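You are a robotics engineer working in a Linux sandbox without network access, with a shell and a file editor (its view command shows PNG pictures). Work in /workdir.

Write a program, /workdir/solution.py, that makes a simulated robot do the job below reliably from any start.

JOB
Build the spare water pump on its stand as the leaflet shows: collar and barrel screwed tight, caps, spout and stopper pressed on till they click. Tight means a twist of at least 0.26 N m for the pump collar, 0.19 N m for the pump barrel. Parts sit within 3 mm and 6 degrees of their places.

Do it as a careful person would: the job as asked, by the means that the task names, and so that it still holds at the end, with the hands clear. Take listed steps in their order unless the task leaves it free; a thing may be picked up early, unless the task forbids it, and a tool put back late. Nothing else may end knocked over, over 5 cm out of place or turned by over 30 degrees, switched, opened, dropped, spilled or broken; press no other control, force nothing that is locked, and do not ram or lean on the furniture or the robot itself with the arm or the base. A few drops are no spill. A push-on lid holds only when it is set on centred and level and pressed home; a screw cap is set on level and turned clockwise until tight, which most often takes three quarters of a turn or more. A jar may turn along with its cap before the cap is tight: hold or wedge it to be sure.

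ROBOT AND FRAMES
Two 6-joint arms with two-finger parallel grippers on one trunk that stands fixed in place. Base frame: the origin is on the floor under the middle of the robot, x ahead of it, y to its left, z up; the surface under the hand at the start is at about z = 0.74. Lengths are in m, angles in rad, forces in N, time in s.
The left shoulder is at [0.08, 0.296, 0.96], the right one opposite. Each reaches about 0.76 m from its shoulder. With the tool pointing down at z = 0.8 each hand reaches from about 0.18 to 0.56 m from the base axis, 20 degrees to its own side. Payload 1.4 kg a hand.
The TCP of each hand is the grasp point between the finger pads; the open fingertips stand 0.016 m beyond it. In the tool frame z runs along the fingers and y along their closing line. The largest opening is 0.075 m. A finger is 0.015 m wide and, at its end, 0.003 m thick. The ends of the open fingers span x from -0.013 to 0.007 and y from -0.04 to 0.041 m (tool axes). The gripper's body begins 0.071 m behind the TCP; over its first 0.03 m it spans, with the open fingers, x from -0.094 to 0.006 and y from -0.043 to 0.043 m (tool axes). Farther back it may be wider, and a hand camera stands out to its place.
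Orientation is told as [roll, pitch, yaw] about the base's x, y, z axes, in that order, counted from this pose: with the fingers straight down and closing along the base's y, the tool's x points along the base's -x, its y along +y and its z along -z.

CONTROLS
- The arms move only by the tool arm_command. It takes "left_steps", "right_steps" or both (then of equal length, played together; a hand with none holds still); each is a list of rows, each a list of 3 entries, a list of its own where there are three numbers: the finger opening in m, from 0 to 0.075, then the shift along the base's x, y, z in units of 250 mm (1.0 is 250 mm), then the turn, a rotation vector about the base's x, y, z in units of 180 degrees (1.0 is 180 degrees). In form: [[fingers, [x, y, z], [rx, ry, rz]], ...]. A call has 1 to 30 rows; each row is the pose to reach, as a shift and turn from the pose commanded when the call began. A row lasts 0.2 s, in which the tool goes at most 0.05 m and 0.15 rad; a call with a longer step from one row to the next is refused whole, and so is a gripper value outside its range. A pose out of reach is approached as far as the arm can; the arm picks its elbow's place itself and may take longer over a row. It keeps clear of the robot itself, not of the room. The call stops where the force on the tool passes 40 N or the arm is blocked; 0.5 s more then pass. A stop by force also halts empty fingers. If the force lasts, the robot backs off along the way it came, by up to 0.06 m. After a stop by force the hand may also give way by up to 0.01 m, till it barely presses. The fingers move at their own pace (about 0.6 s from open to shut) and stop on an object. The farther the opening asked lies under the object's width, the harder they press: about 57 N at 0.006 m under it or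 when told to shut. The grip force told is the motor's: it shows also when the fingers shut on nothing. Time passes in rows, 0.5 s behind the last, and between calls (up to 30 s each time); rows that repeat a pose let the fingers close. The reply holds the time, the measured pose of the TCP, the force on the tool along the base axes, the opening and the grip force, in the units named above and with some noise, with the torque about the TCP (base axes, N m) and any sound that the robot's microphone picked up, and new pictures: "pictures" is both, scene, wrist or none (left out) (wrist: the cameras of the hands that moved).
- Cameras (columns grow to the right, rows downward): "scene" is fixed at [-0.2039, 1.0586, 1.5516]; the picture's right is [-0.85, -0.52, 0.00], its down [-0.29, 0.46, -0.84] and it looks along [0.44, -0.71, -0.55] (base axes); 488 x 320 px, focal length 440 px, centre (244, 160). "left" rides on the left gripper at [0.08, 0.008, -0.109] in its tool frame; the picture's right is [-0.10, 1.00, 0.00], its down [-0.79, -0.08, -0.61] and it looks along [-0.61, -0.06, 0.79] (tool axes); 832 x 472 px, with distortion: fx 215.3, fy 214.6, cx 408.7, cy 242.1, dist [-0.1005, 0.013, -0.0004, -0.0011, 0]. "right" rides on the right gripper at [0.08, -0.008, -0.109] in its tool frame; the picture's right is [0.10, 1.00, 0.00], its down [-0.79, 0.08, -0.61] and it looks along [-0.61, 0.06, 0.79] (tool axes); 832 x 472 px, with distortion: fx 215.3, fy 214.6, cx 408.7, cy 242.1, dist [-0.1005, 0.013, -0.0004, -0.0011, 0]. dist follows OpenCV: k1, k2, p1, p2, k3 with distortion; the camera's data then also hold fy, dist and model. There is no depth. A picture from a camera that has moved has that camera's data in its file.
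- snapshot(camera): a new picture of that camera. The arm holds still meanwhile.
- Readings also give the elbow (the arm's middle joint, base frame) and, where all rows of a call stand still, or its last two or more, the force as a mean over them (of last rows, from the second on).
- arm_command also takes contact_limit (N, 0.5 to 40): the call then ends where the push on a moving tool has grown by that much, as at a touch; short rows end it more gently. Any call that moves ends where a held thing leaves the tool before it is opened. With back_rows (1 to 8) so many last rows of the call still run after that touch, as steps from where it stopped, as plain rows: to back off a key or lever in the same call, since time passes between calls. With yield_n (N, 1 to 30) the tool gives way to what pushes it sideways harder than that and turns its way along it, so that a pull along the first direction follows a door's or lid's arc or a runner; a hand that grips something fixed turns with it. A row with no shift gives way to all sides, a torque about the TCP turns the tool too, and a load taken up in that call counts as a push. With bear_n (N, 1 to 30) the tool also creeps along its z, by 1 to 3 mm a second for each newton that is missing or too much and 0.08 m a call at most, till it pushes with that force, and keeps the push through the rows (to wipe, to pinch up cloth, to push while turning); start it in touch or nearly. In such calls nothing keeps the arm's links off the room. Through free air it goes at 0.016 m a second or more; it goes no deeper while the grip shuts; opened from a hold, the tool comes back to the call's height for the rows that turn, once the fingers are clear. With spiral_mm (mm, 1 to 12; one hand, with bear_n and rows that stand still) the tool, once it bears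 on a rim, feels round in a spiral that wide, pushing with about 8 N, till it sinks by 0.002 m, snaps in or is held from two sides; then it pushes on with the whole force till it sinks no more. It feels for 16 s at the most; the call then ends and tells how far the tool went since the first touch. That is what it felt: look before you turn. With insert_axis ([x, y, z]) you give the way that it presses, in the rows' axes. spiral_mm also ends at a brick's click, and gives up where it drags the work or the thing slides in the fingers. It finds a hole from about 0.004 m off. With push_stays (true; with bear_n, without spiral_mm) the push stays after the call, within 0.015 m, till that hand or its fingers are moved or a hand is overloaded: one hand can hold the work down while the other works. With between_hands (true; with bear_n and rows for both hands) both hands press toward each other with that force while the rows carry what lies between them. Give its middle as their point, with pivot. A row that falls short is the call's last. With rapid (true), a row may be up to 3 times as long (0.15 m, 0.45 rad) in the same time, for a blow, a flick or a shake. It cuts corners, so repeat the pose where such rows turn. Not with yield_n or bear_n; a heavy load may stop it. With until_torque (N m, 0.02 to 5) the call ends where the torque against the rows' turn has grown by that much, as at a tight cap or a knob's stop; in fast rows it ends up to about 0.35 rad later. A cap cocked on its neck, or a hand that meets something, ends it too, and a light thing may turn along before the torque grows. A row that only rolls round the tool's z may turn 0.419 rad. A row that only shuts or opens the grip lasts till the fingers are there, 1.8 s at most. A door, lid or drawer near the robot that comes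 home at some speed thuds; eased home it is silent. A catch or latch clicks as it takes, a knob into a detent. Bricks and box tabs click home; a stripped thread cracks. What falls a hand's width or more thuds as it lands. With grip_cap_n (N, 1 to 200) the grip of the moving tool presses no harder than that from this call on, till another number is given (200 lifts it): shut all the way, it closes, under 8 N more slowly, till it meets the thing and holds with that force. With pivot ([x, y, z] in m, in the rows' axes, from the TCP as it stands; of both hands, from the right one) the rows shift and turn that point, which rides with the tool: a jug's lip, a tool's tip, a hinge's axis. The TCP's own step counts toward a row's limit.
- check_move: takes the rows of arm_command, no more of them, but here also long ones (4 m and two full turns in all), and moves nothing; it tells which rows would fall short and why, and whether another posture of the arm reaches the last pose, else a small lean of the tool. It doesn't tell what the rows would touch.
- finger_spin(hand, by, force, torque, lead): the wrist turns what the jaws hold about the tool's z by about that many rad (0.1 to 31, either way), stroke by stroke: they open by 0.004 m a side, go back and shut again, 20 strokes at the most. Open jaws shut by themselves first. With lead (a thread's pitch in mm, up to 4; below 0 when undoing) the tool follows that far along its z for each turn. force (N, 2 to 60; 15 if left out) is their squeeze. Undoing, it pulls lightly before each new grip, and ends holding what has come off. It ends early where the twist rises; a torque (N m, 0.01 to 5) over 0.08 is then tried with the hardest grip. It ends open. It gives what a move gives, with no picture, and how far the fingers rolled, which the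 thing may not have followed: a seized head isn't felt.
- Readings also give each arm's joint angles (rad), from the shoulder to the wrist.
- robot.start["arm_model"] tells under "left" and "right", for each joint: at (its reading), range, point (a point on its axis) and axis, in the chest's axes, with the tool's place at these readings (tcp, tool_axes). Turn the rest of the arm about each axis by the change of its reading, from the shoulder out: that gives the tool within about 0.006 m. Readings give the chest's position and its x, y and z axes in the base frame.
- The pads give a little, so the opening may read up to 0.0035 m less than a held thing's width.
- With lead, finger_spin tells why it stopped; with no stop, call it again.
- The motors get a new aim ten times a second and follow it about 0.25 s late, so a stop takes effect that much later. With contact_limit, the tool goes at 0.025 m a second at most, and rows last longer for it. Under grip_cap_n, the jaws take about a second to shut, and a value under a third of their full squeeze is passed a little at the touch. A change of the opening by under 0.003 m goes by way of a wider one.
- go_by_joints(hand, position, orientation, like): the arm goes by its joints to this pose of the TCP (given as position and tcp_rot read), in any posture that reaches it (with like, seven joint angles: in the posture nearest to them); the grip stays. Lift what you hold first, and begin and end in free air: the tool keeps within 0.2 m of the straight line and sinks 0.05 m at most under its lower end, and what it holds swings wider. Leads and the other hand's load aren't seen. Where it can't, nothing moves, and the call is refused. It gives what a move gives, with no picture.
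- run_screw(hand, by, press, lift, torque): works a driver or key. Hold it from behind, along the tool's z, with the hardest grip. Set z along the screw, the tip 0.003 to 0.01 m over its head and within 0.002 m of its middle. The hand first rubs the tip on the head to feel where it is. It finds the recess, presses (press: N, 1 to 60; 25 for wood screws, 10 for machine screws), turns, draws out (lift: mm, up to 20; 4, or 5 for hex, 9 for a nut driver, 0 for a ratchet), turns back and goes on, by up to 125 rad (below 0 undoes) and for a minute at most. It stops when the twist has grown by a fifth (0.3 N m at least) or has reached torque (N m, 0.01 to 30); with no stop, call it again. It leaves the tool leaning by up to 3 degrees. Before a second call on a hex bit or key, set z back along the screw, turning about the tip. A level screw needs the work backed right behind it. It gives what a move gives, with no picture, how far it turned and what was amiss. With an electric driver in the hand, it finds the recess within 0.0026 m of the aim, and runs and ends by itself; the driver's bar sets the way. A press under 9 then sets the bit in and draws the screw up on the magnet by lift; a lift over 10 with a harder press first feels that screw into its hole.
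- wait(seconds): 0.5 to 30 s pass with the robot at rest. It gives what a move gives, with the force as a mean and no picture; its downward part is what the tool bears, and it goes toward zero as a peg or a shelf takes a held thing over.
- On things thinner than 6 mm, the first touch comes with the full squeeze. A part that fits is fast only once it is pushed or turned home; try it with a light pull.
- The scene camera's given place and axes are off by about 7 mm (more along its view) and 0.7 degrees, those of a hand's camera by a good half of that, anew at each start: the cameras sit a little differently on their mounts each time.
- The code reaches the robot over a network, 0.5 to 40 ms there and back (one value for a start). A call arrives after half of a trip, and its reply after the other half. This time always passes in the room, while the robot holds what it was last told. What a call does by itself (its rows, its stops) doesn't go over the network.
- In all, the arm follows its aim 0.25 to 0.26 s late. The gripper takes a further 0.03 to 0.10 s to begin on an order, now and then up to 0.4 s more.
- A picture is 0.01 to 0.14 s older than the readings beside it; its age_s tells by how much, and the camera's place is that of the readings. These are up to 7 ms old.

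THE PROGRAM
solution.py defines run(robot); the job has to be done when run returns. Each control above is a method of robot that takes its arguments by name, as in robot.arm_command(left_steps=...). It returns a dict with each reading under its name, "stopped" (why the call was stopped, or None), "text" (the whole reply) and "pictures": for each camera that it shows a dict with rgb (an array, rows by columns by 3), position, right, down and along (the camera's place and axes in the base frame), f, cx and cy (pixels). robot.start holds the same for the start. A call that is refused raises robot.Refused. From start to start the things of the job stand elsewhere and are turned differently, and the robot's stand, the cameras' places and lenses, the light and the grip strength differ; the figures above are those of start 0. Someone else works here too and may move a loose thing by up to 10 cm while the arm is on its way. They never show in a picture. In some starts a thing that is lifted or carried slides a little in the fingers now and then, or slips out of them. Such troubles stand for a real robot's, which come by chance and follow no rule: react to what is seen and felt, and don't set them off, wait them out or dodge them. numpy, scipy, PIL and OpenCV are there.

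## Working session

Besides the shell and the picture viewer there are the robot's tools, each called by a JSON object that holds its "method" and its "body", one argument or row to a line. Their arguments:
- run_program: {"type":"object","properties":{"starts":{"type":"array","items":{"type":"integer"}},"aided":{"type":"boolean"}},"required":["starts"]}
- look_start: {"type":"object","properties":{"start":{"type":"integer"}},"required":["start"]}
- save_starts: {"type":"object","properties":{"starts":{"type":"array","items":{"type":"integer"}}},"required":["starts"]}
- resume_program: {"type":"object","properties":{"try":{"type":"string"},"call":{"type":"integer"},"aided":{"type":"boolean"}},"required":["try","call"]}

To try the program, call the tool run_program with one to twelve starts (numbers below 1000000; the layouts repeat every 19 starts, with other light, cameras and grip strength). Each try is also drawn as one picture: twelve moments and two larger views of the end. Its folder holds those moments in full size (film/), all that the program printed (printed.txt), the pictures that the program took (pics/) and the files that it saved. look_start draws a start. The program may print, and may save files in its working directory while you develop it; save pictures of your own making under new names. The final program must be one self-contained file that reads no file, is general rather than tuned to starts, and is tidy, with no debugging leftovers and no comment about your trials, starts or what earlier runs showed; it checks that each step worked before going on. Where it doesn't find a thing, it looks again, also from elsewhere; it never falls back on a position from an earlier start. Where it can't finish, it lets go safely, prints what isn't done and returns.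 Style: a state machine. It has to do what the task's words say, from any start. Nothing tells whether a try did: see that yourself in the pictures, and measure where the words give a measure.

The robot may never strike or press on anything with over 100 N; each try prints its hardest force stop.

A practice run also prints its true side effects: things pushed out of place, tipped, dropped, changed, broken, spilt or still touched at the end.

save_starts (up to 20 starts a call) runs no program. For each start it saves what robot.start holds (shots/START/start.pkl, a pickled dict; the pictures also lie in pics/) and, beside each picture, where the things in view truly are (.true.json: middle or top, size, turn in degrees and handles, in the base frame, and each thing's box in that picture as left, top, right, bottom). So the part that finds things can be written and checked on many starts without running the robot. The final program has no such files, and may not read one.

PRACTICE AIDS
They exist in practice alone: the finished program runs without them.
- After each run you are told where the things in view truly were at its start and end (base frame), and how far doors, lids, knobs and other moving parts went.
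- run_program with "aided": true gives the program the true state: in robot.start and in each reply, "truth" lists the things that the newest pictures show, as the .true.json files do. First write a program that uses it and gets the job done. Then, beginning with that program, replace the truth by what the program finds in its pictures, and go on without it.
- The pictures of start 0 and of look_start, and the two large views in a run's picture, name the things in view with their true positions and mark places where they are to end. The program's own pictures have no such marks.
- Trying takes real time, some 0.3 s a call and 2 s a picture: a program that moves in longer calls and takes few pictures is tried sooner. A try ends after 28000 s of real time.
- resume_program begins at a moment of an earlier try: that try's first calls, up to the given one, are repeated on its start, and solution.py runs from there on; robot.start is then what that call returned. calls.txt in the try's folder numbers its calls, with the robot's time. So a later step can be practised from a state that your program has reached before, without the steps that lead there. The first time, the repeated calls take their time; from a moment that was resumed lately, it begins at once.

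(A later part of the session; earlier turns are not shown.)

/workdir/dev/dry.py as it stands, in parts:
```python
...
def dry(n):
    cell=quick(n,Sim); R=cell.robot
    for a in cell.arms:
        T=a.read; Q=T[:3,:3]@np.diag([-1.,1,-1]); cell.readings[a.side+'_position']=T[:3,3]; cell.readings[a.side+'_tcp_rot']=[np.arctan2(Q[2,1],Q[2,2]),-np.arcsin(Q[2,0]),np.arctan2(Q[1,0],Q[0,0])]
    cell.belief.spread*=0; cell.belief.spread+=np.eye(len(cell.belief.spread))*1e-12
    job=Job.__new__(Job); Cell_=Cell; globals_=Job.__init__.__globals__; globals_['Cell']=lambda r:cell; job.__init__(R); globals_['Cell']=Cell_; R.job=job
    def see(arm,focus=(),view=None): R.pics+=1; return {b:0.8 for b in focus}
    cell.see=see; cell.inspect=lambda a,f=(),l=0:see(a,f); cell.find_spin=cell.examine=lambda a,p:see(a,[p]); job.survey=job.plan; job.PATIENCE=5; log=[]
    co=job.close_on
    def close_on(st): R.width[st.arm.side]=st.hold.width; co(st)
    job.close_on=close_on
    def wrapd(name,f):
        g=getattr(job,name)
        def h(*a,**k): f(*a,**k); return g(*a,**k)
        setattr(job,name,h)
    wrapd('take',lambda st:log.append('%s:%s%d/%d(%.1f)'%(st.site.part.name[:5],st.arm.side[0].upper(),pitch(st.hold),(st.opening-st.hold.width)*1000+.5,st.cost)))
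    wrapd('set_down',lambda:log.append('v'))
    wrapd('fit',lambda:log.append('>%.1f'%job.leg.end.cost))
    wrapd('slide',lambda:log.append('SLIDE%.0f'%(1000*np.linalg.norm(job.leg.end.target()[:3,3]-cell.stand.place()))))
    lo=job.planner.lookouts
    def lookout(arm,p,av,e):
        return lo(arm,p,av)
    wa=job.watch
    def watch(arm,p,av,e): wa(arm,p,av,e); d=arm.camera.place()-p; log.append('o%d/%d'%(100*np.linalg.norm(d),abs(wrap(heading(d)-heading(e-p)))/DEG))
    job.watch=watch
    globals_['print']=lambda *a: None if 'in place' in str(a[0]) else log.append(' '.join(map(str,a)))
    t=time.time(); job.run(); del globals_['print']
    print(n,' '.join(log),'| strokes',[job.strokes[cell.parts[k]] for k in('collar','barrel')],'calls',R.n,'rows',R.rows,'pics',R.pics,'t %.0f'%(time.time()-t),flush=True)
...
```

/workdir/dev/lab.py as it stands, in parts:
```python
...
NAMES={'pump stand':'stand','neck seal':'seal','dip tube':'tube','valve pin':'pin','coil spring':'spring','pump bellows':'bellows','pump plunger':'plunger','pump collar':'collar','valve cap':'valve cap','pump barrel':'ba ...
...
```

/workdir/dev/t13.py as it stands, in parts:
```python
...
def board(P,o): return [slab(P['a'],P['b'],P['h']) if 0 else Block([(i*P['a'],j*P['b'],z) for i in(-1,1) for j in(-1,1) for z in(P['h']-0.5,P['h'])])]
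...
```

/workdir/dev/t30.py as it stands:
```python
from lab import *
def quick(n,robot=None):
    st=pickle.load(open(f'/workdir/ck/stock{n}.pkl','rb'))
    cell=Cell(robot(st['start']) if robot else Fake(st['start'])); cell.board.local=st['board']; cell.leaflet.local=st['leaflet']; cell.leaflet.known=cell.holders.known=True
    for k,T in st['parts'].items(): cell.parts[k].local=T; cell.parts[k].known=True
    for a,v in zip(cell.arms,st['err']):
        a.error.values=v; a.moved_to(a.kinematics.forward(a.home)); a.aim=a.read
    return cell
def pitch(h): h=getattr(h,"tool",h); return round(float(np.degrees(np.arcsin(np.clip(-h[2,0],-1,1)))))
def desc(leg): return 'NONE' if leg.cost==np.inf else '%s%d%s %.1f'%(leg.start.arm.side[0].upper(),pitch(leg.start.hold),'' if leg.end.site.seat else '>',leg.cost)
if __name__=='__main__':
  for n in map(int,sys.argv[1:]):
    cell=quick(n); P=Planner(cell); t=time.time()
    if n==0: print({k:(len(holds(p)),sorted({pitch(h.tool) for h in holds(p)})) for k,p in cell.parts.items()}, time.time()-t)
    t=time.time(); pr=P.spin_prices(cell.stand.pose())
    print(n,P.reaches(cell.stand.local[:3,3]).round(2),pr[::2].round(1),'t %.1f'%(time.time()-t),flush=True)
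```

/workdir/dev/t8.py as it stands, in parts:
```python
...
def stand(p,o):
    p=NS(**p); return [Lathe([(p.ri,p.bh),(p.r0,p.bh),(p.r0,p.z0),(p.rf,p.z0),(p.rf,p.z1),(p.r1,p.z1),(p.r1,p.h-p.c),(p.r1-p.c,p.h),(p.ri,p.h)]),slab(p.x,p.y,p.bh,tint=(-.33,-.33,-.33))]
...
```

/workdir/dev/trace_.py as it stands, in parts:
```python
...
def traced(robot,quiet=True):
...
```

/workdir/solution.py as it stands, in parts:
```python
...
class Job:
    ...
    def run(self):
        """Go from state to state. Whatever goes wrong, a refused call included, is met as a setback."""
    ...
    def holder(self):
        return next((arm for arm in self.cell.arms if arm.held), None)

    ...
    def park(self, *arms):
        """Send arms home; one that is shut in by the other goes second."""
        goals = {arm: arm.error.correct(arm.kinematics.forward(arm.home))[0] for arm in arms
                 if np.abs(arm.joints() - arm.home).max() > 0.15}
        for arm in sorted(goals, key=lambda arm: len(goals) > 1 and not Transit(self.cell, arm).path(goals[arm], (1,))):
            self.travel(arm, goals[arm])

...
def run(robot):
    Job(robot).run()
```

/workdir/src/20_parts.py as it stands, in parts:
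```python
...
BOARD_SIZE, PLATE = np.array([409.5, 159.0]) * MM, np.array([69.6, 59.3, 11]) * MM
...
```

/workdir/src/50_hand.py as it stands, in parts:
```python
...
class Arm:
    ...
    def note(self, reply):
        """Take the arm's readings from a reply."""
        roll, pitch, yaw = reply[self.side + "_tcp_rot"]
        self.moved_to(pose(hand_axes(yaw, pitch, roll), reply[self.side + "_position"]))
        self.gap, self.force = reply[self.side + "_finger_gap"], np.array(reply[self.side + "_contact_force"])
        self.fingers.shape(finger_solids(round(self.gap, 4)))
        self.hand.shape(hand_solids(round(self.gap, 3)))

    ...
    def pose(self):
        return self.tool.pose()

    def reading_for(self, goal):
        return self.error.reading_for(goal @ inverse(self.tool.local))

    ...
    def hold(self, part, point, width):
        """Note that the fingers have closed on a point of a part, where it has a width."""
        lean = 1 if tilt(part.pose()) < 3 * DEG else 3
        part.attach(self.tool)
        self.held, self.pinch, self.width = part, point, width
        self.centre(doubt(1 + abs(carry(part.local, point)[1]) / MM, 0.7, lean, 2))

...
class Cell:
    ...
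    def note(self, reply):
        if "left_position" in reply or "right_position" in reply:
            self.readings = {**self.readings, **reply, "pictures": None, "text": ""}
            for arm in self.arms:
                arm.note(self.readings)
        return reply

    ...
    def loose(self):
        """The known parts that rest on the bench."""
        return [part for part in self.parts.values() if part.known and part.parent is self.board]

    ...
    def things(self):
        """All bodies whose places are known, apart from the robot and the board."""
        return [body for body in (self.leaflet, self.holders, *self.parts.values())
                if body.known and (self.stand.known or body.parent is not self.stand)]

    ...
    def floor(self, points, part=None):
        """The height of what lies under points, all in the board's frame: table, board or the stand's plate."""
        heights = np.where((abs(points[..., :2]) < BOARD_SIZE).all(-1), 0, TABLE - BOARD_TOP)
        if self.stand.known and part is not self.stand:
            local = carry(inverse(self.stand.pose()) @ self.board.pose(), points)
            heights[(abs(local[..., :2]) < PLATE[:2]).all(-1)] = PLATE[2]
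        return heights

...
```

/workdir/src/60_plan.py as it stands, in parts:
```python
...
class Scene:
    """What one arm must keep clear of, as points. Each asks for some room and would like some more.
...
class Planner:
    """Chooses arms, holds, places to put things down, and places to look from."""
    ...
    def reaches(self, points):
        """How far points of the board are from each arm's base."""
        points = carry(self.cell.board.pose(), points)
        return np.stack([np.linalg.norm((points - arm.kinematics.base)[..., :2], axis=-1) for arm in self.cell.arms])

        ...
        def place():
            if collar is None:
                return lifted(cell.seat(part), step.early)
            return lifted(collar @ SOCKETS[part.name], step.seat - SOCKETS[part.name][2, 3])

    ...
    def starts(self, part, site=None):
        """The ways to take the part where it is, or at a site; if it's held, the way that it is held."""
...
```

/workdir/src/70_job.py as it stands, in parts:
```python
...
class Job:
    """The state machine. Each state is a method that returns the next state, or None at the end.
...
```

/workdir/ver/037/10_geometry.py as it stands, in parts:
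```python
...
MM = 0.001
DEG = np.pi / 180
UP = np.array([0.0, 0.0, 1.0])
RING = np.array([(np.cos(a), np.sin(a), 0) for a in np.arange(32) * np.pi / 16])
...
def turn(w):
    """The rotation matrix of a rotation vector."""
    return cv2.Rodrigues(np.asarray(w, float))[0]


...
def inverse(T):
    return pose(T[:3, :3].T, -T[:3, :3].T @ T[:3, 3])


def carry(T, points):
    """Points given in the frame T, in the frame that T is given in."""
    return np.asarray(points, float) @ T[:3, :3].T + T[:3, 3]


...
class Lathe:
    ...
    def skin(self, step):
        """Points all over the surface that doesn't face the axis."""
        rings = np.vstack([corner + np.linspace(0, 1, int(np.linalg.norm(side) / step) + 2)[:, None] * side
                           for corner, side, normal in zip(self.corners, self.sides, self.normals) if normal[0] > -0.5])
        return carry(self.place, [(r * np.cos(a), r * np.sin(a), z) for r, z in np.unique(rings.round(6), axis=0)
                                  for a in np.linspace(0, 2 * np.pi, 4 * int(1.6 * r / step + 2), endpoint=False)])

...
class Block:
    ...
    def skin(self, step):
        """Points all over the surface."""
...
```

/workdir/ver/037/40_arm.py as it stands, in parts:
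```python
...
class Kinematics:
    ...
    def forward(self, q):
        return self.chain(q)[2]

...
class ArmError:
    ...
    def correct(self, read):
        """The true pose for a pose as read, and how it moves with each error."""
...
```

```bash
cd /workdir/dev; cat > t87.py <<'E'
from t30 import *
def probe(n,name,xy,spin=0):
    cell=quick(n); P=Planner(cell)
    for k,p in cell.parts.items(): p.known=k in('stand','spout',name)
    p=cell.parts[name]; L=carry(inverse(cell.board.pose()),np.r_[xy,0.749]); L[2]=cell.floor(L[None])[0]
    p.local=pose(turn(spin*DEG*UP),L); out=[]
    D0=Scene.DECK.copy()
    for back in (0,4,8,12):
        Scene.DECK=D0-[back*MM,0,0]
        st=P.starts(p); b=min(st,key=cost,default=None)
        out.append('-' if b is None else '%s%d/%d %.1f'%(b.arm.side[0],pitch(b.hold),1000*(b.opening-b.hold.width),b.cost))
    Scene.DECK=D0
    print(name,xy,spin,out,flush=True)
probe(13,'push cap',(0.203,-0.204)); probe(2,'tube',(0.183,-0.002))
for s in (0,30,60,90,120,150): probe(2,'collar',(0.183,-0.002),s)
for y in (-0.3,-0.2,-0.1,0,0.1,0.2,0.3):
    for name in ('push cap','pin','tube','barrel'): probe(2,name,(0.19,y))
E
python t87.py; grep -h "out of reach\|robot itself" ../runs/03[3-6]*/tap.txt | cut -c1-250 | head
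```

```text
push cap (0.203, -0.204) 0 ['-', '-', '-', '-']
tube (0.183, -0.002) 0 ['-', 'r-15/18 2.2', 'r-15/18 1.3', 'r-15/18 0.8']
collar (0.183, -0.002) 0 ['r-15/17 2.3', 'r-15/17 2.3', 'l-15/17 2.1', 'l-15/17 2.1']
collar (0.183, -0.002) 30 ['r-15/17 2.3', 'r-15/17 2.3', 'r-15/17 2.3', 'r-15/17 2.3']
collar (0.183, -0.002) 60 ['r52/12 7.7', 'r52/18 7.5', 'r52/18 7.5', 'r44/18 7.0']
collar (0.183, -0.002) 90 ['-', 'l0/18 7.6', 'l0/18 6.9', 'l0/18 6.7']
collar (0.183, -0.002) 120 ['-', '-', 'r-27/8 3.4', 'r-27/8 2.7']
collar (0.183, -0.002) 150 ['r-15/17 2.3', 'r-15/17 2.3', 'l-15/17 2.1', 'l-15/17 2.1']
push cap (0.19, -0.3) 0 ['r-27/17 1.1', 'r-27/17 1.1', 'r-27/17 1.1', 'r-27/17 1.1']
pin (0.19, -0.3) 0 ['r-27/18 0.9', 'r-27/18 0.9', 'r-27/18 0.9', 'r-27/18 0.9']
tube (0.19, -0.3) 0 ['r-50/18 2.3', 'r-27/18 1.5', 'r-27/18 1.1', 'r-27/18 0.9']
barrel (0.19, -0.3) 0 ['r-27/17 0.9', 'r-27/17 0.9', 'r-27/17 0.9', 'r-27/17 0.9']
push cap (0.19, -0.2) 0 ['r-15/8 2.0', 'r-27/17 1.6', 'r-27/17 1.2', 'r-27/17 1.2']
pin (0.19, -0.2) 0 ['r-27/18 1.0', 'r-15/18 0.8', 'r-15/18 0.7', 'r-15/18 0.7']
tube (0.19, -0.2) 0 ['r-15/18 1.4', 'r-15/18 0.9', 'r-15/18 0.8', 'r-15/18 0.8']
barrel (0.19, -0.2) 0 ['r-27/12 1.7', 'r0/17 1.7', 'r-15/17 1.1', 'r-15/12 0.9']
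push cap (0.19, -0.1) 0 ['l-27/12 2.0', 'l-27/12 1.5', 'l-27/17 1.3', 'l-27/17 1.3']
pin (0.19, -0.1) 0 ['r-15/18 1.0', 'r-15/18 0.7', 'r-15/18 0.7', 'r-15/18 0.7']
tube (0.19, -0.1) 0 ['r-15/18 1.5', 'r-15/18 0.9', 'r-15/18 0.7', 'r-15/18 0.7']
barrel (0.19, -0.1) 0 ['r-27/8 1.8', 'r-15/17 1.3', 'r-15/12 1.0', 'r-15/17 0.8']
push cap (0.19, 0) 0 ['r-15/17 2.1', 'r-27/17 1.7', 'r-27/17 1.7', 'l-15/12 1.7']
pin (0.19, 0) 0 ['r-27/18 1.5', 'r-27/18 1.2', 'r-27/18 1.1', 'r-27/18 1.1']
tube (0.19, 0) 0 ['r-15/18 1.5', 'r-15/18 0.9', 'r-15/18 0.7', 'r-15/18 0.7']
barrel (0.19, 0) 0 ['r-15/17 0.8', 'r-15/17 0.8', 'r-15/17 0.8', 'r-15/17 0.8']
push cap (0.19, 0.1) 0 ['l-15/17 0.9', 'l-15/17 0.8', 'l-15/17 0.8', 'l-15/17 0.8']
pin (0.19, 0.1) 0 ['l-15/18 0.7', 'l-15/18 0.7', 'l-15/18 0.7', 'l-15/18 0.7']
tube (0.19, 0.1) 0 ['l-15/18 1.5', 'l-15/18 0.9', 'l-15/18 0.7', 'l-15/18 0.7']
barrel (0.19, 0.1) 0 ['l-15/17 0.7', 'l-15/17 0.7', 'l-15/17 0.7', 'l-15/17 0.7']
push cap (0.19, 0.2) 0 ['l-27/17 1.1', 'l-15/17 1.0', 'l-15/17 0.9', 'l-15/17 0.8']
pin (0.19, 0.2) 0 ['l-27/18 0.9', 'l-15/18 0.7', 'l-15/18 0.7', 'l-15/18 0.7']
tube (0.19, 0.2) 0 ['l-15/18 1.4', 'l-15/18 1.2', 'l-27/18 1.1', 'l-15/18 0.9']
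barrel (0.19, 0.2) 0 ['l-27/17 1.0', 'l-27/17 1.0', 'l-27/17 1.0', 'l-15/17 0.8']
push cap (0.19, 0.3) 0 ['l-27/17 1.1', 'l-27/17 1.1', 'l-27/17 1.1', 'l-27/17 1.1']
pin (0.19, 0.3) 0 ['l-27/18 0.9', 'l-27/18 0.9', 'l-27/18 0.9', 'l-27/18 0.9']
tube (0.19, 0.3) 0 ['l-27/18 2.4', 'l-27/18 1.5', 'l-27/18 1.1', 'l-27/18 0.9']
barrel (0.19, 0.3) 0 ['l-27/17 0.9', 'l-27/17 0.9', 'l-27/17 0.9', 'l-27/17 0.9']
```

```bash
cd /workdir/dev; cat > t88.py <<'E'
from t30 import *
gaps=[];lg=[];hg=[];sg=[]
for n in range(19):
    cell=quick(n); sk={k:carry(p.local,p.skin)[:,:2] for k,p in cell.parts.items()}
    L=cKDTree(carry(cell.leaflet.local,cell.leaflet.skin)[:,:2]); H=cKDTree(cell.holders.skin[:,:2])
    ks=[k for k in sk if k!='spout']
    for i,a in enumerate(ks):
        t=cKDTree(sk[a])
        for b in ks[i+1:]:
            d=t.query(sk[b])[0].min(); (sg if a=='stand' else gaps).append((round(d*1000),n,a,b))
        lg.append((round(1000*L.query(sk[a])[0].min()),n,a)); hg.append((round(1000*min(H.query(sk[a])[0].min(),t.query(sk['spout'])[0].min())),n,a))
for g in gaps,sg,lg,hg: print(sorted(g)[:14])
E
python t88.py
```

```text
[(16, 17, 'push cap', 'stopper'), (25, 12, 'collar', 'pin'), (26, 8, 'valve cap', 'spring'), (27, 0, 'valve cap', 'bellows'), (29, 4, 'pin', 'spring'), (29, 10, 'seal', 'tube'), (32, 9, 'pin', 'valve cap'), (32, 17, 'plunger', 'barrel'), (33, 0, 'bellows', 'stopper'), (33, 2, 'collar', 'push cap'), (33, 16, 'tube', 'valve cap'), (34, 5, 'tube', 'spring'), (34, 8, 'bellows', 'stopper'), (35, 8, 'valve cap', 'push cap')]
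[(18, 7, 'stand', 'pin'), (22, 7, 'stand', 'spring'), (23, 9, 'stand', 'pin'), (27, 5, 'stand', 'barrel'), (27, 9, 'stand', 'valve cap'), (29, 10, 'stand', 'push cap'), (30, 5, 'stand', 'seal'), (30, 11, 'stand', 'seal'), (34, 18, 'stand', 'valve cap'), (37, 15, 'stand', 'push cap'), (39, 8, 'stand', 'pin'), (41, 8, 'stand', 'seal'), (43, 12, 'stand', 'plunger'), (44, 2, 'stand', 'seal')]
[(35, 6, 'stand'), (36, 13, 'stand'), (42, 7, 'tube'), (43, 14, 'spring'), (44, 6, 'spring'), (44, 11, 'valve cap'), (47, 4, 'stand'), (51, 8, 'spring'), (52, 9, 'plunger'), (52, 12, 'stand'), (55, 13, 'push cap'), (59, 7, 'pin'), (59, 11, 'stopper'), (60, 0, 'collar')]
[(1, 0, 'collar'), (4, 15, 'plunger'), (4, 16, 'collar'), (6, 18, 'plunger'), (9, 4, 'seal'), (12, 6, 'valve cap'), (13, 1, 'spring'), (13, 18, 'collar'), (18, 10, 'pin'), (21, 3, 'push cap'), (21, 11, 'tube'), (23, 7, 'plunger'), (23, 9, 'seal'), (24, 13, 'barrel')]
```

```bash
cd /workdir/dev; cat > t89.py <<'E'
import sys,os
from dry import *
q=dry.__globals__['quick']
ST=[pickle.load(open(f'/workdir/ck/stock{n}.pkl','rb')) for n in range(19)]
LEFT=['seal','collar','tube','pin','valve cap','spring']
def q2(seed,R):
    rng=np.random.default_rng(seed); a=rng.integers(19); cell=q(a,R); P=Planner(cell)
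    cell.leaflet.local=ST[rng.integers(19)]['leaflet']
    skin=lambda b: carry(b.local,b.skin)[:,:2]
    placed=[(cKDTree(skin(cell.holders)),0.003),(cKDTree(skin(cell.parts['spout'])),0.012),(cKDTree(skin(cell.leaflet)),0.036)]
    for name,p in cell.parts.items():
        if name=='spout': continue
        for k in range(2000):
            if name=='stand':
                T=pose(t=np.r_[rng.normal(0,0.02,2),0])@ST[rng.integers(19)]['parts'][name]@pose(turn(rng.uniform(0,7)*UP))
                if (abs(carry(T,p.skin)[:,:2])>BOARD_SIZE).any(): continue
            else:
                x=rng.uniform(-0.43,0.15) if name in LEFT else rng.uniform(-0.16,0.43)
                if rng.random()<0.4: x=rng.uniform(-0.43,-0.2) if name in LEFT else rng.uniform(0.2,0.43)
                y=rng.uniform(-0.145,0.16) if rng.random()<0.88 else rng.uniform(0.16,0.29)
                f=cell.floor(np.array([x,y,0])+p.radius*RING,cell.stand)
                if np.ptp(f)>0: continue
                T=pose(turn(rng.uniform(0,7)*UP),(x,y,f[0]))
            p.local=T; W=p.place()
            if all(t.query(skin(p))[0].min()>g for t,g in placed) and W[0]>0.183 and (np.linalg.norm((T-cell.stand.local)[:2,3])>0.07 or p is cell.stand) and P.reaches(T[:3,3]).min()<(0.58 if name=='stand' else 0.64) and (T[1,3]<0.2 or abs(T[0,3]-cell.leaflet.local[0,3])>0.2): break
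        placed.append((cKDTree(skin(p)),0.018))
    return cell
dry.__globals__['quick']=q2
def search(self):
    self.searches+=1
    for p in self.cell.parts.values(): p.known=True
    return self.plan
Job.search=search
ub=Job.unblock
def unblock(self):
    cell=self.cell; part=self.todo[0]; P=self.planner
    skin=lambda b: carry(b.pose(),b.skin)
    near=sorted((cKDTree(skin(b)[:,:2]).query(skin(part)[:,:2])[0].min(),b.name) for b in cell.things() if b is not part)[:3]
    st=P.starts(part)
    keep={b:b.known for b in cell.loose() if b not in(part,cell.stand)}
    for b in keep: b.known=False
    st2=P.starts(part)
    for b in keep: b.known=True
    sys.stdout.write(f"   UNBLOCK {part.name} at {part.place().round(3)} board {part.local[:3,3].round(3)} reach {P.reaches(part.local[:3,3]).round(3)} stand {cell.stand.place().round(3)} starts {len(st)} alone {len(st2)} near {[(n,round(d*1000)) for d,n in near]}\n")
    return ub(self)
Job.unblock=unblock
if os.environ.get('FAST'):
    def travel(self,arm,goal):
        T=arm.reading_for(goal); R=T[:3,:3]@np.diag([-1.,1,-1]); rpy=[np.arctan2(R[2,1],R[2,2]),-np.arcsin(R[2,0]),np.arctan2(R[1,0],R[0,0])]
        self.cell.note({**self.cell.readings,arm.side+'_position':T[:3,3],arm.side+'_tcp_rot':rpy,**({} if arm.held else {arm.side+'_finger_gap':min(arm.opening,0.075)})}); arm.aim=arm.read; arm.free=arm.read[2,3]
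    Job.travel=travel
    Job.park=lambda self,*arms:[travel(self,a,a.error.correct(a.kinematics.forward(a.home))[0]) for a in arms]
    Job.watch=lambda self,arm,p,av,e: setattr(self,'lookout',arm.camera.place())
if __name__=='__main__':
    for s in sys.argv[1:]: dry(int(s))
E
sed -i 's/job.PATIENCE=5/job.PATIENCE=9/' dry.py
sed -i "s|'%s:%s%d/%d(%.1f)'%(st.site.part.name\[:5\],|'%s:%s%d/%d(%.1f)'%(st.site.part.name[:5]+('' if st.hold.width==STEPS[st.site.part.name].width else '*%d'%(1000*st.hold.width)),|" dry.py
(FAST=1 nohup python t89.py $(seq 1000 2 1120) > /tmp/a.txt 2>&1 &) ; (FAST=1 nohup python t89.py $(seq 1001 2 1120) > /tmp/b.txt 2>&1 &); sleep 240; cat /tmp/a.txt /tmp/b.txt | sed 's/ o[0-9]*\/[0-9]*//g' | cut -c1-420
```

```text
1000 SLIDE53 stand:R12/18(0.1) seal:L0/18(0.1) >0.1 colla:L36/18(0.7) >1.3 tube:L24/18(0.4) >0.5 pin:L0/18(0.1) >0.3 valve:L12/18(0.2) >0.0 sprin:R12/18(0.1) >0.0 bello:R12/18(0.1) >0.0 plung:R12/18(0.1) >0.0 barre:R24/18(0.4) >0.0 push :R12/18(0.2) >0.0 spout:R12/18(0.6) >0.1 stopp:R0/18(0.1) >1.9 The pump is built. | strokes [6, 6] calls 224 rows 2236 pics 100 t 33
1002 seal:L0/12(0.3) >0.0 colla:L0/18(0.1) >1.1 tube:L-27/18(1.3) >1.8 pin:L0/12(0.5) >0.0 valve:L0/18(0.1) >0.0 sprin:L12/18(0.1) >0.0 bello:R24/18(0.4) >0.0 plung:L12/18(0.1) >0.0 barre:R36/18(0.7) >0.0 push :R-27/18(1.2) >0.5 spout:R12/18(0.6) >0.2 stopp:L-15/18(0.9) >0.3 The pump is built. | strokes [6, 6] calls 216 rows 2182 pics 99 t 34
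1004 SLIDE49 stand:L0/18(0.1) seal:L0/18(0.1) >0.0 colla:L0/18(0.2) >1.7 tube:L12/18(0.1) >0.6 pin:L0/18(0.1) >0.0 valve:L-27/18(0.9) >0.1 sprin:L12/18(0.1) >0.0 bello:R12/18(0.2) >0.0 plung:L0/18(0.2) >0.1 barre:R24/18(0.4) >0.0 push :L-15/18(0.8) >0.1 spout:R12/18(0.6) >0.0 stopp:L-15/18(0.8) >0.4 The pump is built. | strokes [6, 6] calls 226 rows 2245 pics 100 t 31
1006 SLIDE109 stand:L12/18(0.1) seal:L0/18(0.1) >0.0 colla:L0/18(0.1) >2.7 tube:L24/18(0.4) >0.5 pin:L0/18(0.1) >0.0 valve:L0/18(0.1) >0.0 sprin:L24/18(0.4) >0.0 bello:L12/18(0.1) >0.0 plung:L36/18(0.6) >0.0 barre:L12/18(0.1) >0.0 push :L12/18(0.2) >0.0 spout:L36/18(0.7) >0.2 stopp:L-15/18(1.0) >0.5 The pump is built. | strokes [6, 6] calls 225 rows 2256 pics 100 t 31
1008 seal:L0/18(0.1) >0.0 colla:L24/18(0.5) >0.9 tube:L12/18(0.1) >0.6 pin:L12/18(0.5) >0.3 valve:L0/18(0.1) >0.0 sprin:L0/18(0.2) >0.0 bello:L12/18(0.1) >0.0 plung:L12/18(0.1) >0.0 barre:L12/18(0.1) >0.0 push :R12/18(0.2) >0.0 spout:R12/18(0.7) >0.0 stopp:L44/18(0.8) >0.3 The pump is built. | strokes [6, 6] calls 216 rows 2182 pics 98 t 38
1010 seal:L-15/18(0.7) >0.4 colla:L-15/18(0.7) >1.4 tube:L12/18(0.1) >0.6 pin:L0/18(0.1) >0.1 valve:L12/18(0.1) >0.0 sprin:L12/18(0.1) >0.0 bello:R12/18(0.1) >0.0 plung:R12/12(0.4) >0.0 barre:R12/18(0.1) >0.0 push :L-15/18(0.7) >0.2 spout:R12/18(0.6) >0.1 stopp:R0/18(0.1) >1.7 The pump is built. | strokes [6, 6] calls 214 rows 2181 pics 98 t 32
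1001 SLIDE120 stand:L12/18(0.1) seal:L0/18(0.1) >0.0 colla:L0/18(0.2) >1.3 tube:R24/18(0.4) >0.5 pin:L24/18(0.4) >0.8 valve:L12/18(0.1) >0.0 sprin:L12/18(0.1) >0.0 bello:R0/18(0.1) >0.4 plung:R12/18(0.3) >0.0 barre:R12/18(0.1) >0.2 push :R12/18(0.2) >0.0 spout:R12/18(0.6) >0.1 stopp:R0/18(0.1) >1.9 The pump is built. | strokes [6, 6] calls 225 rows 2258 pics 100 t 35
1003 seal:L0/18(0.1) >0.0 colla:L0/18(0.1) >1.6 tube:L12/18(0.1) >0.6 pin:L44/18(1.5) >1.5 valve:L0/18(0.1) >0.0 sprin:L12/18(0.1) >0.0 bello:L12/18(0.1) >0.0 plung:R12/18(0.1) >0.0 barre:L12/18(0.2) >0.0 push :R24/18(0.7) >0.0 spout:R36/18(0.7) >0.2 stopp:L44/18(0.8) >0.0 The pump is built. | strokes [6, 6] calls 214 rows 2183 pics 98 t 36
1005 seal:L0/18(0.1) >0.0 colla:L0/18(0.1) >1.0 tube:L24/18(0.4) >0.5 pin:L0/18(0.1) >0.1 valve:L0/18(0.1) >0.1 sprin:L12/18(0.1) >0.0 bello:R44/18(0.8) >0.0 plung:L12/18(0.1) >0.0 barre:L12/18(0.1) >0.1 push :L44/18(1.7) >0.0 spout:R36/18(0.7) >0.0 stopp:R52/18(1.8) v stopp:L0/18(0.1) >1.6 The pump is built. | strokes [6, 6] calls 224 rows 2262 pics 102 t 52
1007 seal:L0/18(0.1) >0.0 colla:L24/18(0.4) >1.6 tube:L12/18(0.1) >0.6 pin:L0/18(0.1) >0.0 valve:L0/18(0.1) >0.0 sprin:L12/18(0.2) >0.0 bello:L0/8(0.7) >0.0 plung:R52/12(2.8) >0.0 barre:L12/18(0.1) >0.0 push :R-15/18(0.7) >0.3 spout:L12/18(0.7) >0.0 stopp:R44/18(0.8) >0.3 The pump is built. | strokes [6, 6] calls 215 rows 2178 pics 100 t 35
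1009 SLIDE63 stand:L0/18(0.1) seal:L0/18(0.1) >0.0 colla:L0/18(0.2) >3.5 tube:L12/18(0.1) >0.6 pin:L-15/18(0.7) >0.3 valve:R12/18(0.1) >0.0 sprin:L12/18(0.1) >0.0 bello:L12/18(0.1) >0.0 plung:R0/12(0.5) >0.3 barre:L12/18(0.1) >0.1 push :R12/18(0.2) >0.0 spout:R12/18(0.6) >0.0 stopp:R44/18(1.9) v stopp:L0/18(0.1) >1.6 The pump is built. | strokes [6, 6] calls 233 rows 2329 pics 104 t 49
1011 seal:L0/18(0.1) >0.0 colla:L0/18(0.1) >0.8 tube:L12/18(0.1) >0.6 pin:L24/18(0.4) >0.8 valve:L0/18(0.1) >0.0 sprin:L0/18(0.1) >0.0 bello:R36/18(0.6) >0.0 plung:L24/18(0.4) >0.0 barre:L24/18(0.4) >0.0 push :R36/18(1.3) >0.0 spout:L12/18(0.7) >0.0 stopp:L0/18(0.1) >1.5 The pump is built. | strokes [6, 6] calls 214 rows 2180 pics 100 t 32
```

```bash
cd /workdir/dev; cat trace_.py; cat rl.py | head -40
```

```text
from lab import *
import traceback,resource
G=Job.__init__.__globals__
def pitch(h): return round(float(np.degrees(np.arcsin(np.clip(-h[2,0],-1,1)))))
def mm(v): return '('+','.join('%.1f'%(x*1000) for x in v)+')'
def pack(o): return {k:(v if k!='pictures' else {c:{a:(cv2.imencode('.png',b)[1] if a=='rgb' else b) for a,b in p.items()} for c,p in (v or {}).items()}) for k,v in o.items()}
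class Tap2:
    def __init__(s,robot): s.r=robot; s.start=robot.start; s.Refused=robot.Refused; s.n=0; s.f=open('tap.txt','w'); s.truth={}; s.log=[]; s.pic=0; s.k=open('replies.pkl','wb'); pickle.dump(pack(robot.start),open('start.pkl','wb'))
    def __getattr__(s,name):
        def f(**kw):
            o=getattr(s.r,name)(**kw); s.n+=1
            for t in o.get('truth',[]) or []: s.truth[NAMES.get(t['name'],t['name'])]=t
            pickle.dump((name,kw,{k:(v if k!='pictures' else {c:{a:(cv2.imencode('.png',b)[1] if a=='rgb' else b) for a,b in p.items()} for c,p in (v or {}).items()}) for k,v in o.items()}),s.k); s.k.flush()
            k=' '.join('%s=%s'%(a[:5],len(b) if a.endswith('steps') else b) for a,b in kw.items())
            side='right' if 'right_steps' in kw or kw.get('hand')=='right' else 'left'
            keep=[l for l in o['text'].split('\n') if l and not l.startswith(('left_','right_','chest','time_s')) and 'joints allow' not in l and 'taken' not in l]
            s.f.write('%d %s %s | %s\n'%(s.n,k,' '.join(str(o.get(side+x)).replace(' ','') for x in('_position','_contact_force','_wrist_torque','_finger_gap')) if side+'_position' in o else '',' / '.join(keep)[:300])); s.f.flush()
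            return o
        return f
    def mark(s,*a): s.f.write('## '+' '.join(map(str,a))+'\n'); s.f.flush()
def traced(robot,quiet=True):
    tap=Tap2(robot); job=Job(tap); cell=job.cell; brief=[]
    def wrapd(obj,name,f,after=None):
        g=getattr(obj,name)
        def h(*a,**k):
            if f: f(*a,**k)
            r=g(*a,**k)
            if after: after(r,*a,**k)
            return r
        setattr(obj,name,h)
    for st in 'survey search unblock arrange slide pick set_down fit screw check recover give_up finish'.split():
        wrapd(job,st,lambda st=st,**k: tap.mark('STATE',st,job.todo[0].name if job.todo else ''))
    def took(st): s='%s:%s%d'%(st.site.part.name[:5],st.arm.side[0].upper(),pitch(st.hold)); brief.append(s); tap.mark('take',s,'open %.0f cost %.1f'%(1000*(st.opening-STEPS[st.site.part.name].width),st.cost))
    wrapd(job,'take',took)
    def rel(p):
        if p.name=='stand' or not cell.stand.known: return ''
        D=inverse(cell.seat(p))@p.pose(); s=''
        if np.hypot(*D[:2,3])<0.03: s=' seat%s t%.1f'%(mm(cell.seat(p)[:3,:3]@D[:3,3]),tilt(D)/DEG)
        if p.parent in [a.tool for a in cell.arms]: s+=' inhand%s p%.1f'%(mm(carry(p.local,STEPS[p.name].grip*UP)),np.degrees(np.arcsin(-p.local[0,2])))
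        return s
    def seen(r,arm,focus=(),view=None):
        tap.mark('see',arm.side[0],' '.join('%s %.2f'%(b.name[:5],x) for b,x in r.items()),rel(focus[-1]) if focus else '')
    wrapd(cell,'see',None,seen)
    for a in cell.arms:
        for nm in('glide','rock'): wrapd(a,nm,None,lambda r,*x,a=a,nm=nm,**k: tap.mark(nm,rel(a.held)) if a.held else None)
        wrapd(a,'settle',None,lambda r,g,*x,a=a,**k: tap.mark('settle',mm((a.pose()-g)[:3,3]),'lag',mm(a.lag[:3])))
    wrapd(job,'line_up',lambda *a: brief.append('u'))
    for a in cell.arms: wrapd(a,'rock',lambda *x: brief.append('r'))
    wrapd(job,'screw',lambda: brief.append('s')); wrapd(job,'slide',lambda: brief.append('SLIDE')); wrapd(job,'search',lambda: brief.append('SEARCH'))
    def pr(*a):
        s=' '.join(map(str,a)); tap.mark('PRINT',s)
        if sys.exc_info()[0] not in (None,Setback): brief.append(traceback.format_exc()[-500:])
        if 'in place' not in s: brief.append('<%d %s>'%(tap.n,s[:110]))
    G['print']=pr
    try: job.run()
    except Exception: brief.append(traceback.format_exc()[-600:])
    del G['print']
    out=''
    for b in brief: out+=b if len(b)==1 else ' '+b+(' ' if b[0]!='<' else '')
    print(out.replace('  ',' '),'calls',tap.n,'cpu %.0f mem %d'%(time.process_time(),resource.getrusage(0).ru_maxrss/1000))
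from lab import *
def replies(path):
    f=open(glob.glob(f'/workdir/runs/{path}/replies.pkl')[0],'rb'); out=[None]
    while True:
        try: out.append(pickle.load(f))
        except EOFError: return out
def tr(o,*names): return {NAMES[t['name']]:(t['centre'][:2],t['foot_top_z'][0],t['yaw'],t.get('tilt')) for t in o.get('truth',[]) if NAMES.get(t['name']) in names}
def unpack(o):
    o=dict(o); o['pictures']={c:{a:(cv2.imdecode(b,1) if a=='rgb' else b) for a,b in p.items()} for c,p in (o.get('pictures') or {}).items()}; return o
```

```bash
cd /workdir/dev; sed -i 's/^def pitch(h): return/def pitch(h): h=getattr(h,"tool",h); return/; s/st.opening-STEPS\[st.site.part.name\].width/st.opening-st.hold.width/' trace_.py
sed -i "s|s='%s:%s%d'%(st.site.part.name\[:5\],|s='%s:%s%d'%(st.site.part.name[:5]+('' if st.hold.width==STEPS[st.site.part.name].width else '*%d'%(1000*st.hold.width)),|" trace_.py
cat > force1.py <<'E'
import random
W=[0.0476,0.0306,0.0273]; random.shuffle(W); PREF=[random.choice([0,12,24,36,44,52]) for _ in W]; DONE=[0]
_any=Planner.anyhow
def anyhow(self,part):
    out=_any(self,part)
    if part.name=='collar' and DONE[0]<3:
        return [s._replace(cost=abs(pitch(s.hold)-PREF[DONE[0]])/10+0.5*self.spurned[s.arm,id(s.hold)] if abs(s.hold.width-W[DONE[0]])<1e-4 else s.cost+20) for s in out]
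    if part.name in('seal','tube','pin','valve cap'):
        return [s._replace(cost=s.cost+(0 if pitch(s.hold)==-27 else 3)) for s in out]
    return out
Planner.anyhow=anyhow
_plan=Job.plan
def plan(self):
    if self.todo and self.todo[0].name=='spring': self.park(*self.cell.arms); return None
    nxt=_plan(self)
    if self.todo[0].name=='collar' and not self.holder() and DONE[0]<2 and nxt==self.pick: self.errand=functools.partial(self.planner.aside,self.todo[0])
    return nxt
Job.plan=plan
_take=Job.take
def take(self,st):
    _take(self,st)
    if st.site.part.name=='collar': DONE[0]+=1; print('gap %.1f'%(1000*(st.arm.gap-st.hold.width)))
Job.take=take
Job.PATIENCE=25
E
cat > forced.sh <<'E'
#!/bin/bash
cd /workdir; { cat src/*.py; echo; echo "import sys,time,pickle"; grep '^NAMES=' dev/lab.py; tail -n +2 dev/trace_.py; cat dev/$2; echo "def run(robot): traced(robot)"; } > solution.py
python -c "import solution"; mkdir -p ver/$1; cp src/*.py ver/$1/
E
chmod +x forced.sh; ./forced.sh 038 force1.py; grep -c built /tmp/a.txt /tmp/b.txt; grep -h "UNBL\|Setback\|\*" /tmp/a.txt /tmp/b.txt | cut -c1-420
```

```text
/tmp/a.txt:7
/tmp/b.txt:6
```

{"method": "run_program", "body": {
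  "starts": [114,115,117,119],
  "aided": true
}}

```text
start 114: the program ran to its end; ended at 996 s after 368 calls; force stops 0; side effects: none; picture: runs/038_start114/film.png
truly, at the start (base frame, m): pump stand middle [0.428, 0.158, 0.794], turned -179.0 degrees; neck seal middle [0.293, 0.393, 0.754], turned 64.0 degrees; dip tube middle [0.223, 0.268, 0.791], turned 111.0 degrees; valve pin middle [0.248, 0.33, 0.758], turned 155.0 degrees; coil spring middle [0.269, 0.205, 0.766], turned -142.0 degrees; pump bellows middle [0.275, 0.085, 0.769], turned -76.0 degrees; pump plunger middle [0.336, 0.032, 0.769], turned 179.0 degrees; pump collar middle [0.475, 0.396, 0.766], turned -108.0 degrees; valve cap middle [0.292, 0.143, 0.76], turned 155.0 degrees; pump barrel middle [0.403, -0.029, 0.774], turned -94.0 degrees; push cap middle [0.324, -0.077, 0.758], turned -34.0 degrees; pump spout middle [0.308, -0.141, 0.784], turned -90.0 degrees; vent stopper middle [0.217, 0.069, 0.761], turned 55.0 degrees; pump board middle [0.342, 0.099, 0.759], turned -90.0 degrees; pump leaflet middle [0.665, 0.138, 0.873], turned -90.0 degrees
truly, at the end (base frame, m): pump stand middle [0.428, 0.158, 0.794], turned -179.0 degrees; valve pin middle [0.428, 0.157, 0.859], turned -120.0 degrees; coil spring middle [0.269, 0.205, 0.766], turned -142.0 degrees; pump bellows middle [0.275, 0.085, 0.769], turned -76.0 degrees; pump plunger middle [0.336, 0.032, 0.769], turned 179.0 degrees; pump collar middle [0.427, 0.156, 0.843], turned -37.0 degrees; valve cap middle [0.428, 0.157, 0.862], turned -171.0 degrees; pump barrel middle [0.403, -0.029, 0.774], turned -94.0 degrees; push cap middle [0.324, -0.077, 0.758], turned -34.0 degrees; pump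 spout middle [0.308, -0.141, 0.784], turned -90.0 degrees; vent stopper middle [0.217, 0.069, 0.761], turned 55.0 degrees; white lead middle [0.444, -0.49, 0.743]; white plug middle [0.535, -0.454, 0.747], turned -90.0 degrees; white plug middle [0.535, -0.526, 0.747], turned -90.0 degrees; red plug middle [0.54, -0.644, 0.747], turned -90.0 degrees; loudspeaker middle [0.663, -0.45, 0.816], turned -90.0 degrees
 seal:L-27 urr colla*47:L44 <48 gap -1.9> colla*27:R24 <66 gap -3.3> <67 Setback: the collar slipped out of the fingers.> SEARCH colla*30:R52 <97 gap -3.3>urrrr <115 Setback: the collar doesn't go in.>urrrr <135 Setback: the collar doesn't go in.>urrrr <155 Setback: the collar doesn't go in.> colla:R36 <175 gap -1.4>urrrssssss tube:L-27 u pin:L-27 u valve:L-27 <340 The valve cap has slid in the fingers.>u calls 368 cpu 112 mem 216

start 115: the program ran to its end; ended at 694 s after 279 calls; force stops 0; side effects: none; picture: runs/038_start115/film.png
truly, at the start (base frame, m): pump stand middle [0.273, 0.069, 0.794], turned 52.0 degrees; neck seal middle [0.314, 0.395, 0.754], turned -171.0 degrees; dip tube middle [0.489, 0.387, 0.791], turned -13.0 degrees; valve pin middle [0.297, 0.543, 0.758], turned 151.0 degrees; coil spring middle [0.468, 0.479, 0.766], turned 134.0 degrees; pump bellows middle [0.434, -0.022, 0.769], turned -66.0 degrees; pump plunger middle [0.276, -0.217, 0.769], turned -157.0 degrees; pump collar middle [0.37, 0.293, 0.766], turned 76.0 degrees; valve cap middle [0.205, 0.454, 0.76], turned -86.0 degrees; pump barrel middle [0.392, -0.226, 0.774], turned -141.0 degrees; push cap middle [0.27, 0.249, 0.758], turned 155.0 degrees; pump spout middle [0.304, -0.082, 0.784], turned -90.0 degrees; vent stopper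 middle [0.213, -0.118, 0.761], turned 66.0 degrees; pump board middle [0.338, 0.158, 0.759], turned -90.0 degrees; white lead middle [0.444, -0.44, 0.743]; white plug middle [0.535, -0.404, 0.747], turned -90.0 degrees
truly, at the end (base frame, m): pump stand middle [0.273, 0.069, 0.794], turned 52.0 degrees; valve pin middle [0.273, 0.068, 0.859], turned 92.0 degrees; coil spring middle [0.468, 0.479, 0.766], turned 134.0 degrees; pump bellows middle [0.434, -0.022, 0.769], turned -66.0 degrees; pump plunger middle [0.276, -0.217, 0.769], turned -157.0 degrees; pump collar middle [0.272, 0.068, 0.843], turned -74.0 degrees; valve cap middle [0.273, 0.068, 0.862], turned -100.0 degrees; pump barrel middle [0.392, -0.226, 0.774], turned -141.0 degrees; push cap middle [0.271, 0.249, 0.758], turned 155.0 degrees; pump spout middle [0.304, -0.082, 0.784], turned -90.0 degrees; vent stopper middle [0.213, -0.118, 0.761], turned 66.0 degrees; white lead middle [0.444, -0.44, 0.743]; white plug middle [0.535, -0.476, 0.747], turned -90.0 degrees; white plug middle [0.535, -0.404, 0.747], turned -90.0 degrees; pump board middle [0.338, 0.158, 0.759], turned -90.0 degrees; red plug middle [0.54, -0.594, 0.747], turned -90.0 degrees
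 seal:L-27 ur colla*47:L44 <43 The spring was not at its place.> <47 gap -1.9> SEARCH colla*30:L12 <83 gap -3.2> colla*27:L36 <100 gap -3.3>ussssss tube:L-27 <187 The tube has slid in the fingers.>ur pin:L-27 u valve:L-27 u calls 279 cpu 87 mem 214

start 117: the program ran to its end; ended at 926 s after 354 calls; force stops 0; side effects: none; picture: runs/038_start117/film.png
truly, at the start (base frame, m): pump stand middle [0.481, 0.025, 0.794], turned -94.0 degrees; neck seal middle [0.303, 0.198, 0.754], turned -80.0 degrees; dip tube middle [0.438, 0.403, 0.791], turned -40.0 degrees; valve pin middle [0.391, -0.097, 0.758], turned 81.0 degrees; coil spring middle [0.312, 0.306, 0.766], turned -105.0 degrees; pump bellows middle [0.312, -0.168, 0.769], turned 143.0 degrees; pump plunger middle [0.458, -0.258, 0.769], turned 71.0 degrees; pump collar middle [0.442, 0.21, 0.766], turned 103.0 degrees; valve cap middle [0.657, 0.254, 0.751], turned -120.0 degrees; pump barrel middle [0.539, -0.4, 0.772], turned 119.0 degrees; push cap middle [0.39, -0.187, 0.758], turned -174.0 degrees; pump spout middle [0.354, -0.24, 0.784], turned -90.0 degrees; vent stopper middle [0.301, -0.399, 0.761], turned 38.0 degrees; pump board middle [0.388, 0.0, 0.759], turned -90.0 degrees
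truly, at the end (base frame, m): pump stand middle [0.397, 0.01, 0.794], turned -88.0 degrees; valve pin middle [0.397, 0.01, 0.859], turned 57.0 degrees; coil spring middle [0.312, 0.306, 0.766], turned -105.0 degrees; pump bellows middle [0.312, -0.168, 0.769], turned 143.0 degrees; pump plunger middle [0.458, -0.258, 0.769], turned 71.0 degrees; pump collar middle [0.398, 0.009, 0.843], turned 23.0 degrees; valve cap middle [0.398, 0.01, 0.862], turned -34.0 degrees; pump barrel middle [0.539, -0.401, 0.771], turned 120.0 degrees; push cap middle [0.39, -0.187, 0.758], turned -174.0 degrees; pump spout middle [0.354, -0.24, 0.784], turned -90.0 degrees; vent stopper middle [0.301, -0.399, 0.761], turned 38.0 degrees; white lead middle [0.494, -0.59, 0.743]; white plug middle [0.585, -0.554, 0.747], turned -90.0 degrees; white plug middle [0.585, -0.626, 0.747], turned -90.0 degrees
 SLIDE stand:L12 seal:L-27 u <43 The stand has shifted.> <47 The stand has shifted.> colla*30:L24 <74 gap -3.3> colla*47:L44 <92 gap -1.9> colla*27:L12 <108 gap -3.2>ussssss tube:L12 u pin:R-27 urr valve:L-27 ur <292 Setback: the valve cap doesn't go in.>u <325 Setback: the valve cap doesn't go in.>u calls 354 cpu 129 mem 210

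start 119: the program ran to its end; ended at 777 s after 312 calls; force stops 0; side effects: none; picture: runs/038_start119/film.png
truly, at the start (base frame, m): pump stand middle [0.426, 0.161, 0.794], turned -90.0 degrees; neck seal middle [0.51, 0.277, 0.754], turned -8.0 degrees; dip tube middle [0.256, 0.41, 0.791], turned 7.0 degrees; valve pin middle [0.395, 0.568, 0.758], turned -123.0 degrees; coil spring middle [0.318, 0.399, 0.766], turned -47.0 degrees; pump bellows middle [0.24, 0.132, 0.769], turned 135.0 degrees; pump plunger middle [0.287, 0.02, 0.769], turned -114.0 degrees; pump collar middle [0.417, 0.38, 0.766], turned -73.0 degrees; valve cap middle [0.501, 0.444, 0.76], turned 72.0 degrees; pump barrel middle [0.466, 0.036, 0.774], turned -24.0 degrees; push cap middle [0.312, 0.304, 0.758], turned -176.0 degrees; pump spout middle [0.34, -0.079, 0.784], turned -90.0 degrees; vent stopper middle [0.364, -0.204, 0.761], turned -43.0 degrees; pump board middle [0.376, 0.161, 0.759], turned -90.0 degrees
truly, at the end (base frame, m): pump stand middle [0.426, 0.16, 0.794], turned -91.0 degrees; valve pin middle [0.426, 0.159, 0.859], turned -175.0 degrees; coil spring middle [0.318, 0.399, 0.766], turned -47.0 degrees; pump bellows middle [0.24, 0.132, 0.769], turned 135.0 degrees; pump plunger middle [0.287, 0.02, 0.769], turned -114.0 degrees; pump collar middle [0.425, 0.162, 0.843], turned -174.0 degrees; valve cap middle [0.426, 0.16, 0.862], turned -145.0 degrees; pump barrel middle [0.466, 0.036, 0.774], turned -24.0 degrees; push cap middle [0.312, 0.304, 0.758], turned -176.0 degrees; pump spout middle [0.34, -0.079, 0.784], turned -90.0 degrees; vent stopper middle [0.364, -0.204, 0.761], turned -43.0 degrees; white lead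 middle [0.494, -0.44, 0.743]; white plug middle [0.585, -0.476, 0.747], turned -90.0 degrees; white plug middle [0.585, -0.404, 0.747], turned -90.0 degrees; pump board middle [0.376, 0.161, 0.759], turned -90.0 degrees; red plug middle [0.59, -0.594, 0.747], turned -90.0 degrees
 seal:L-27 u colla*47:L24 <56 Setback: the fingers didn't close on the collar.> SEARCH colla*47:L24 <84 gap -1.9> colla*30:L12 <100 gap -3.4> colla*27:L44 <117 gap -3.3>urssssss tube:L-27 ur pin:L-27 u valve:L-27 u calls 312 cpu 96 mem 214
```

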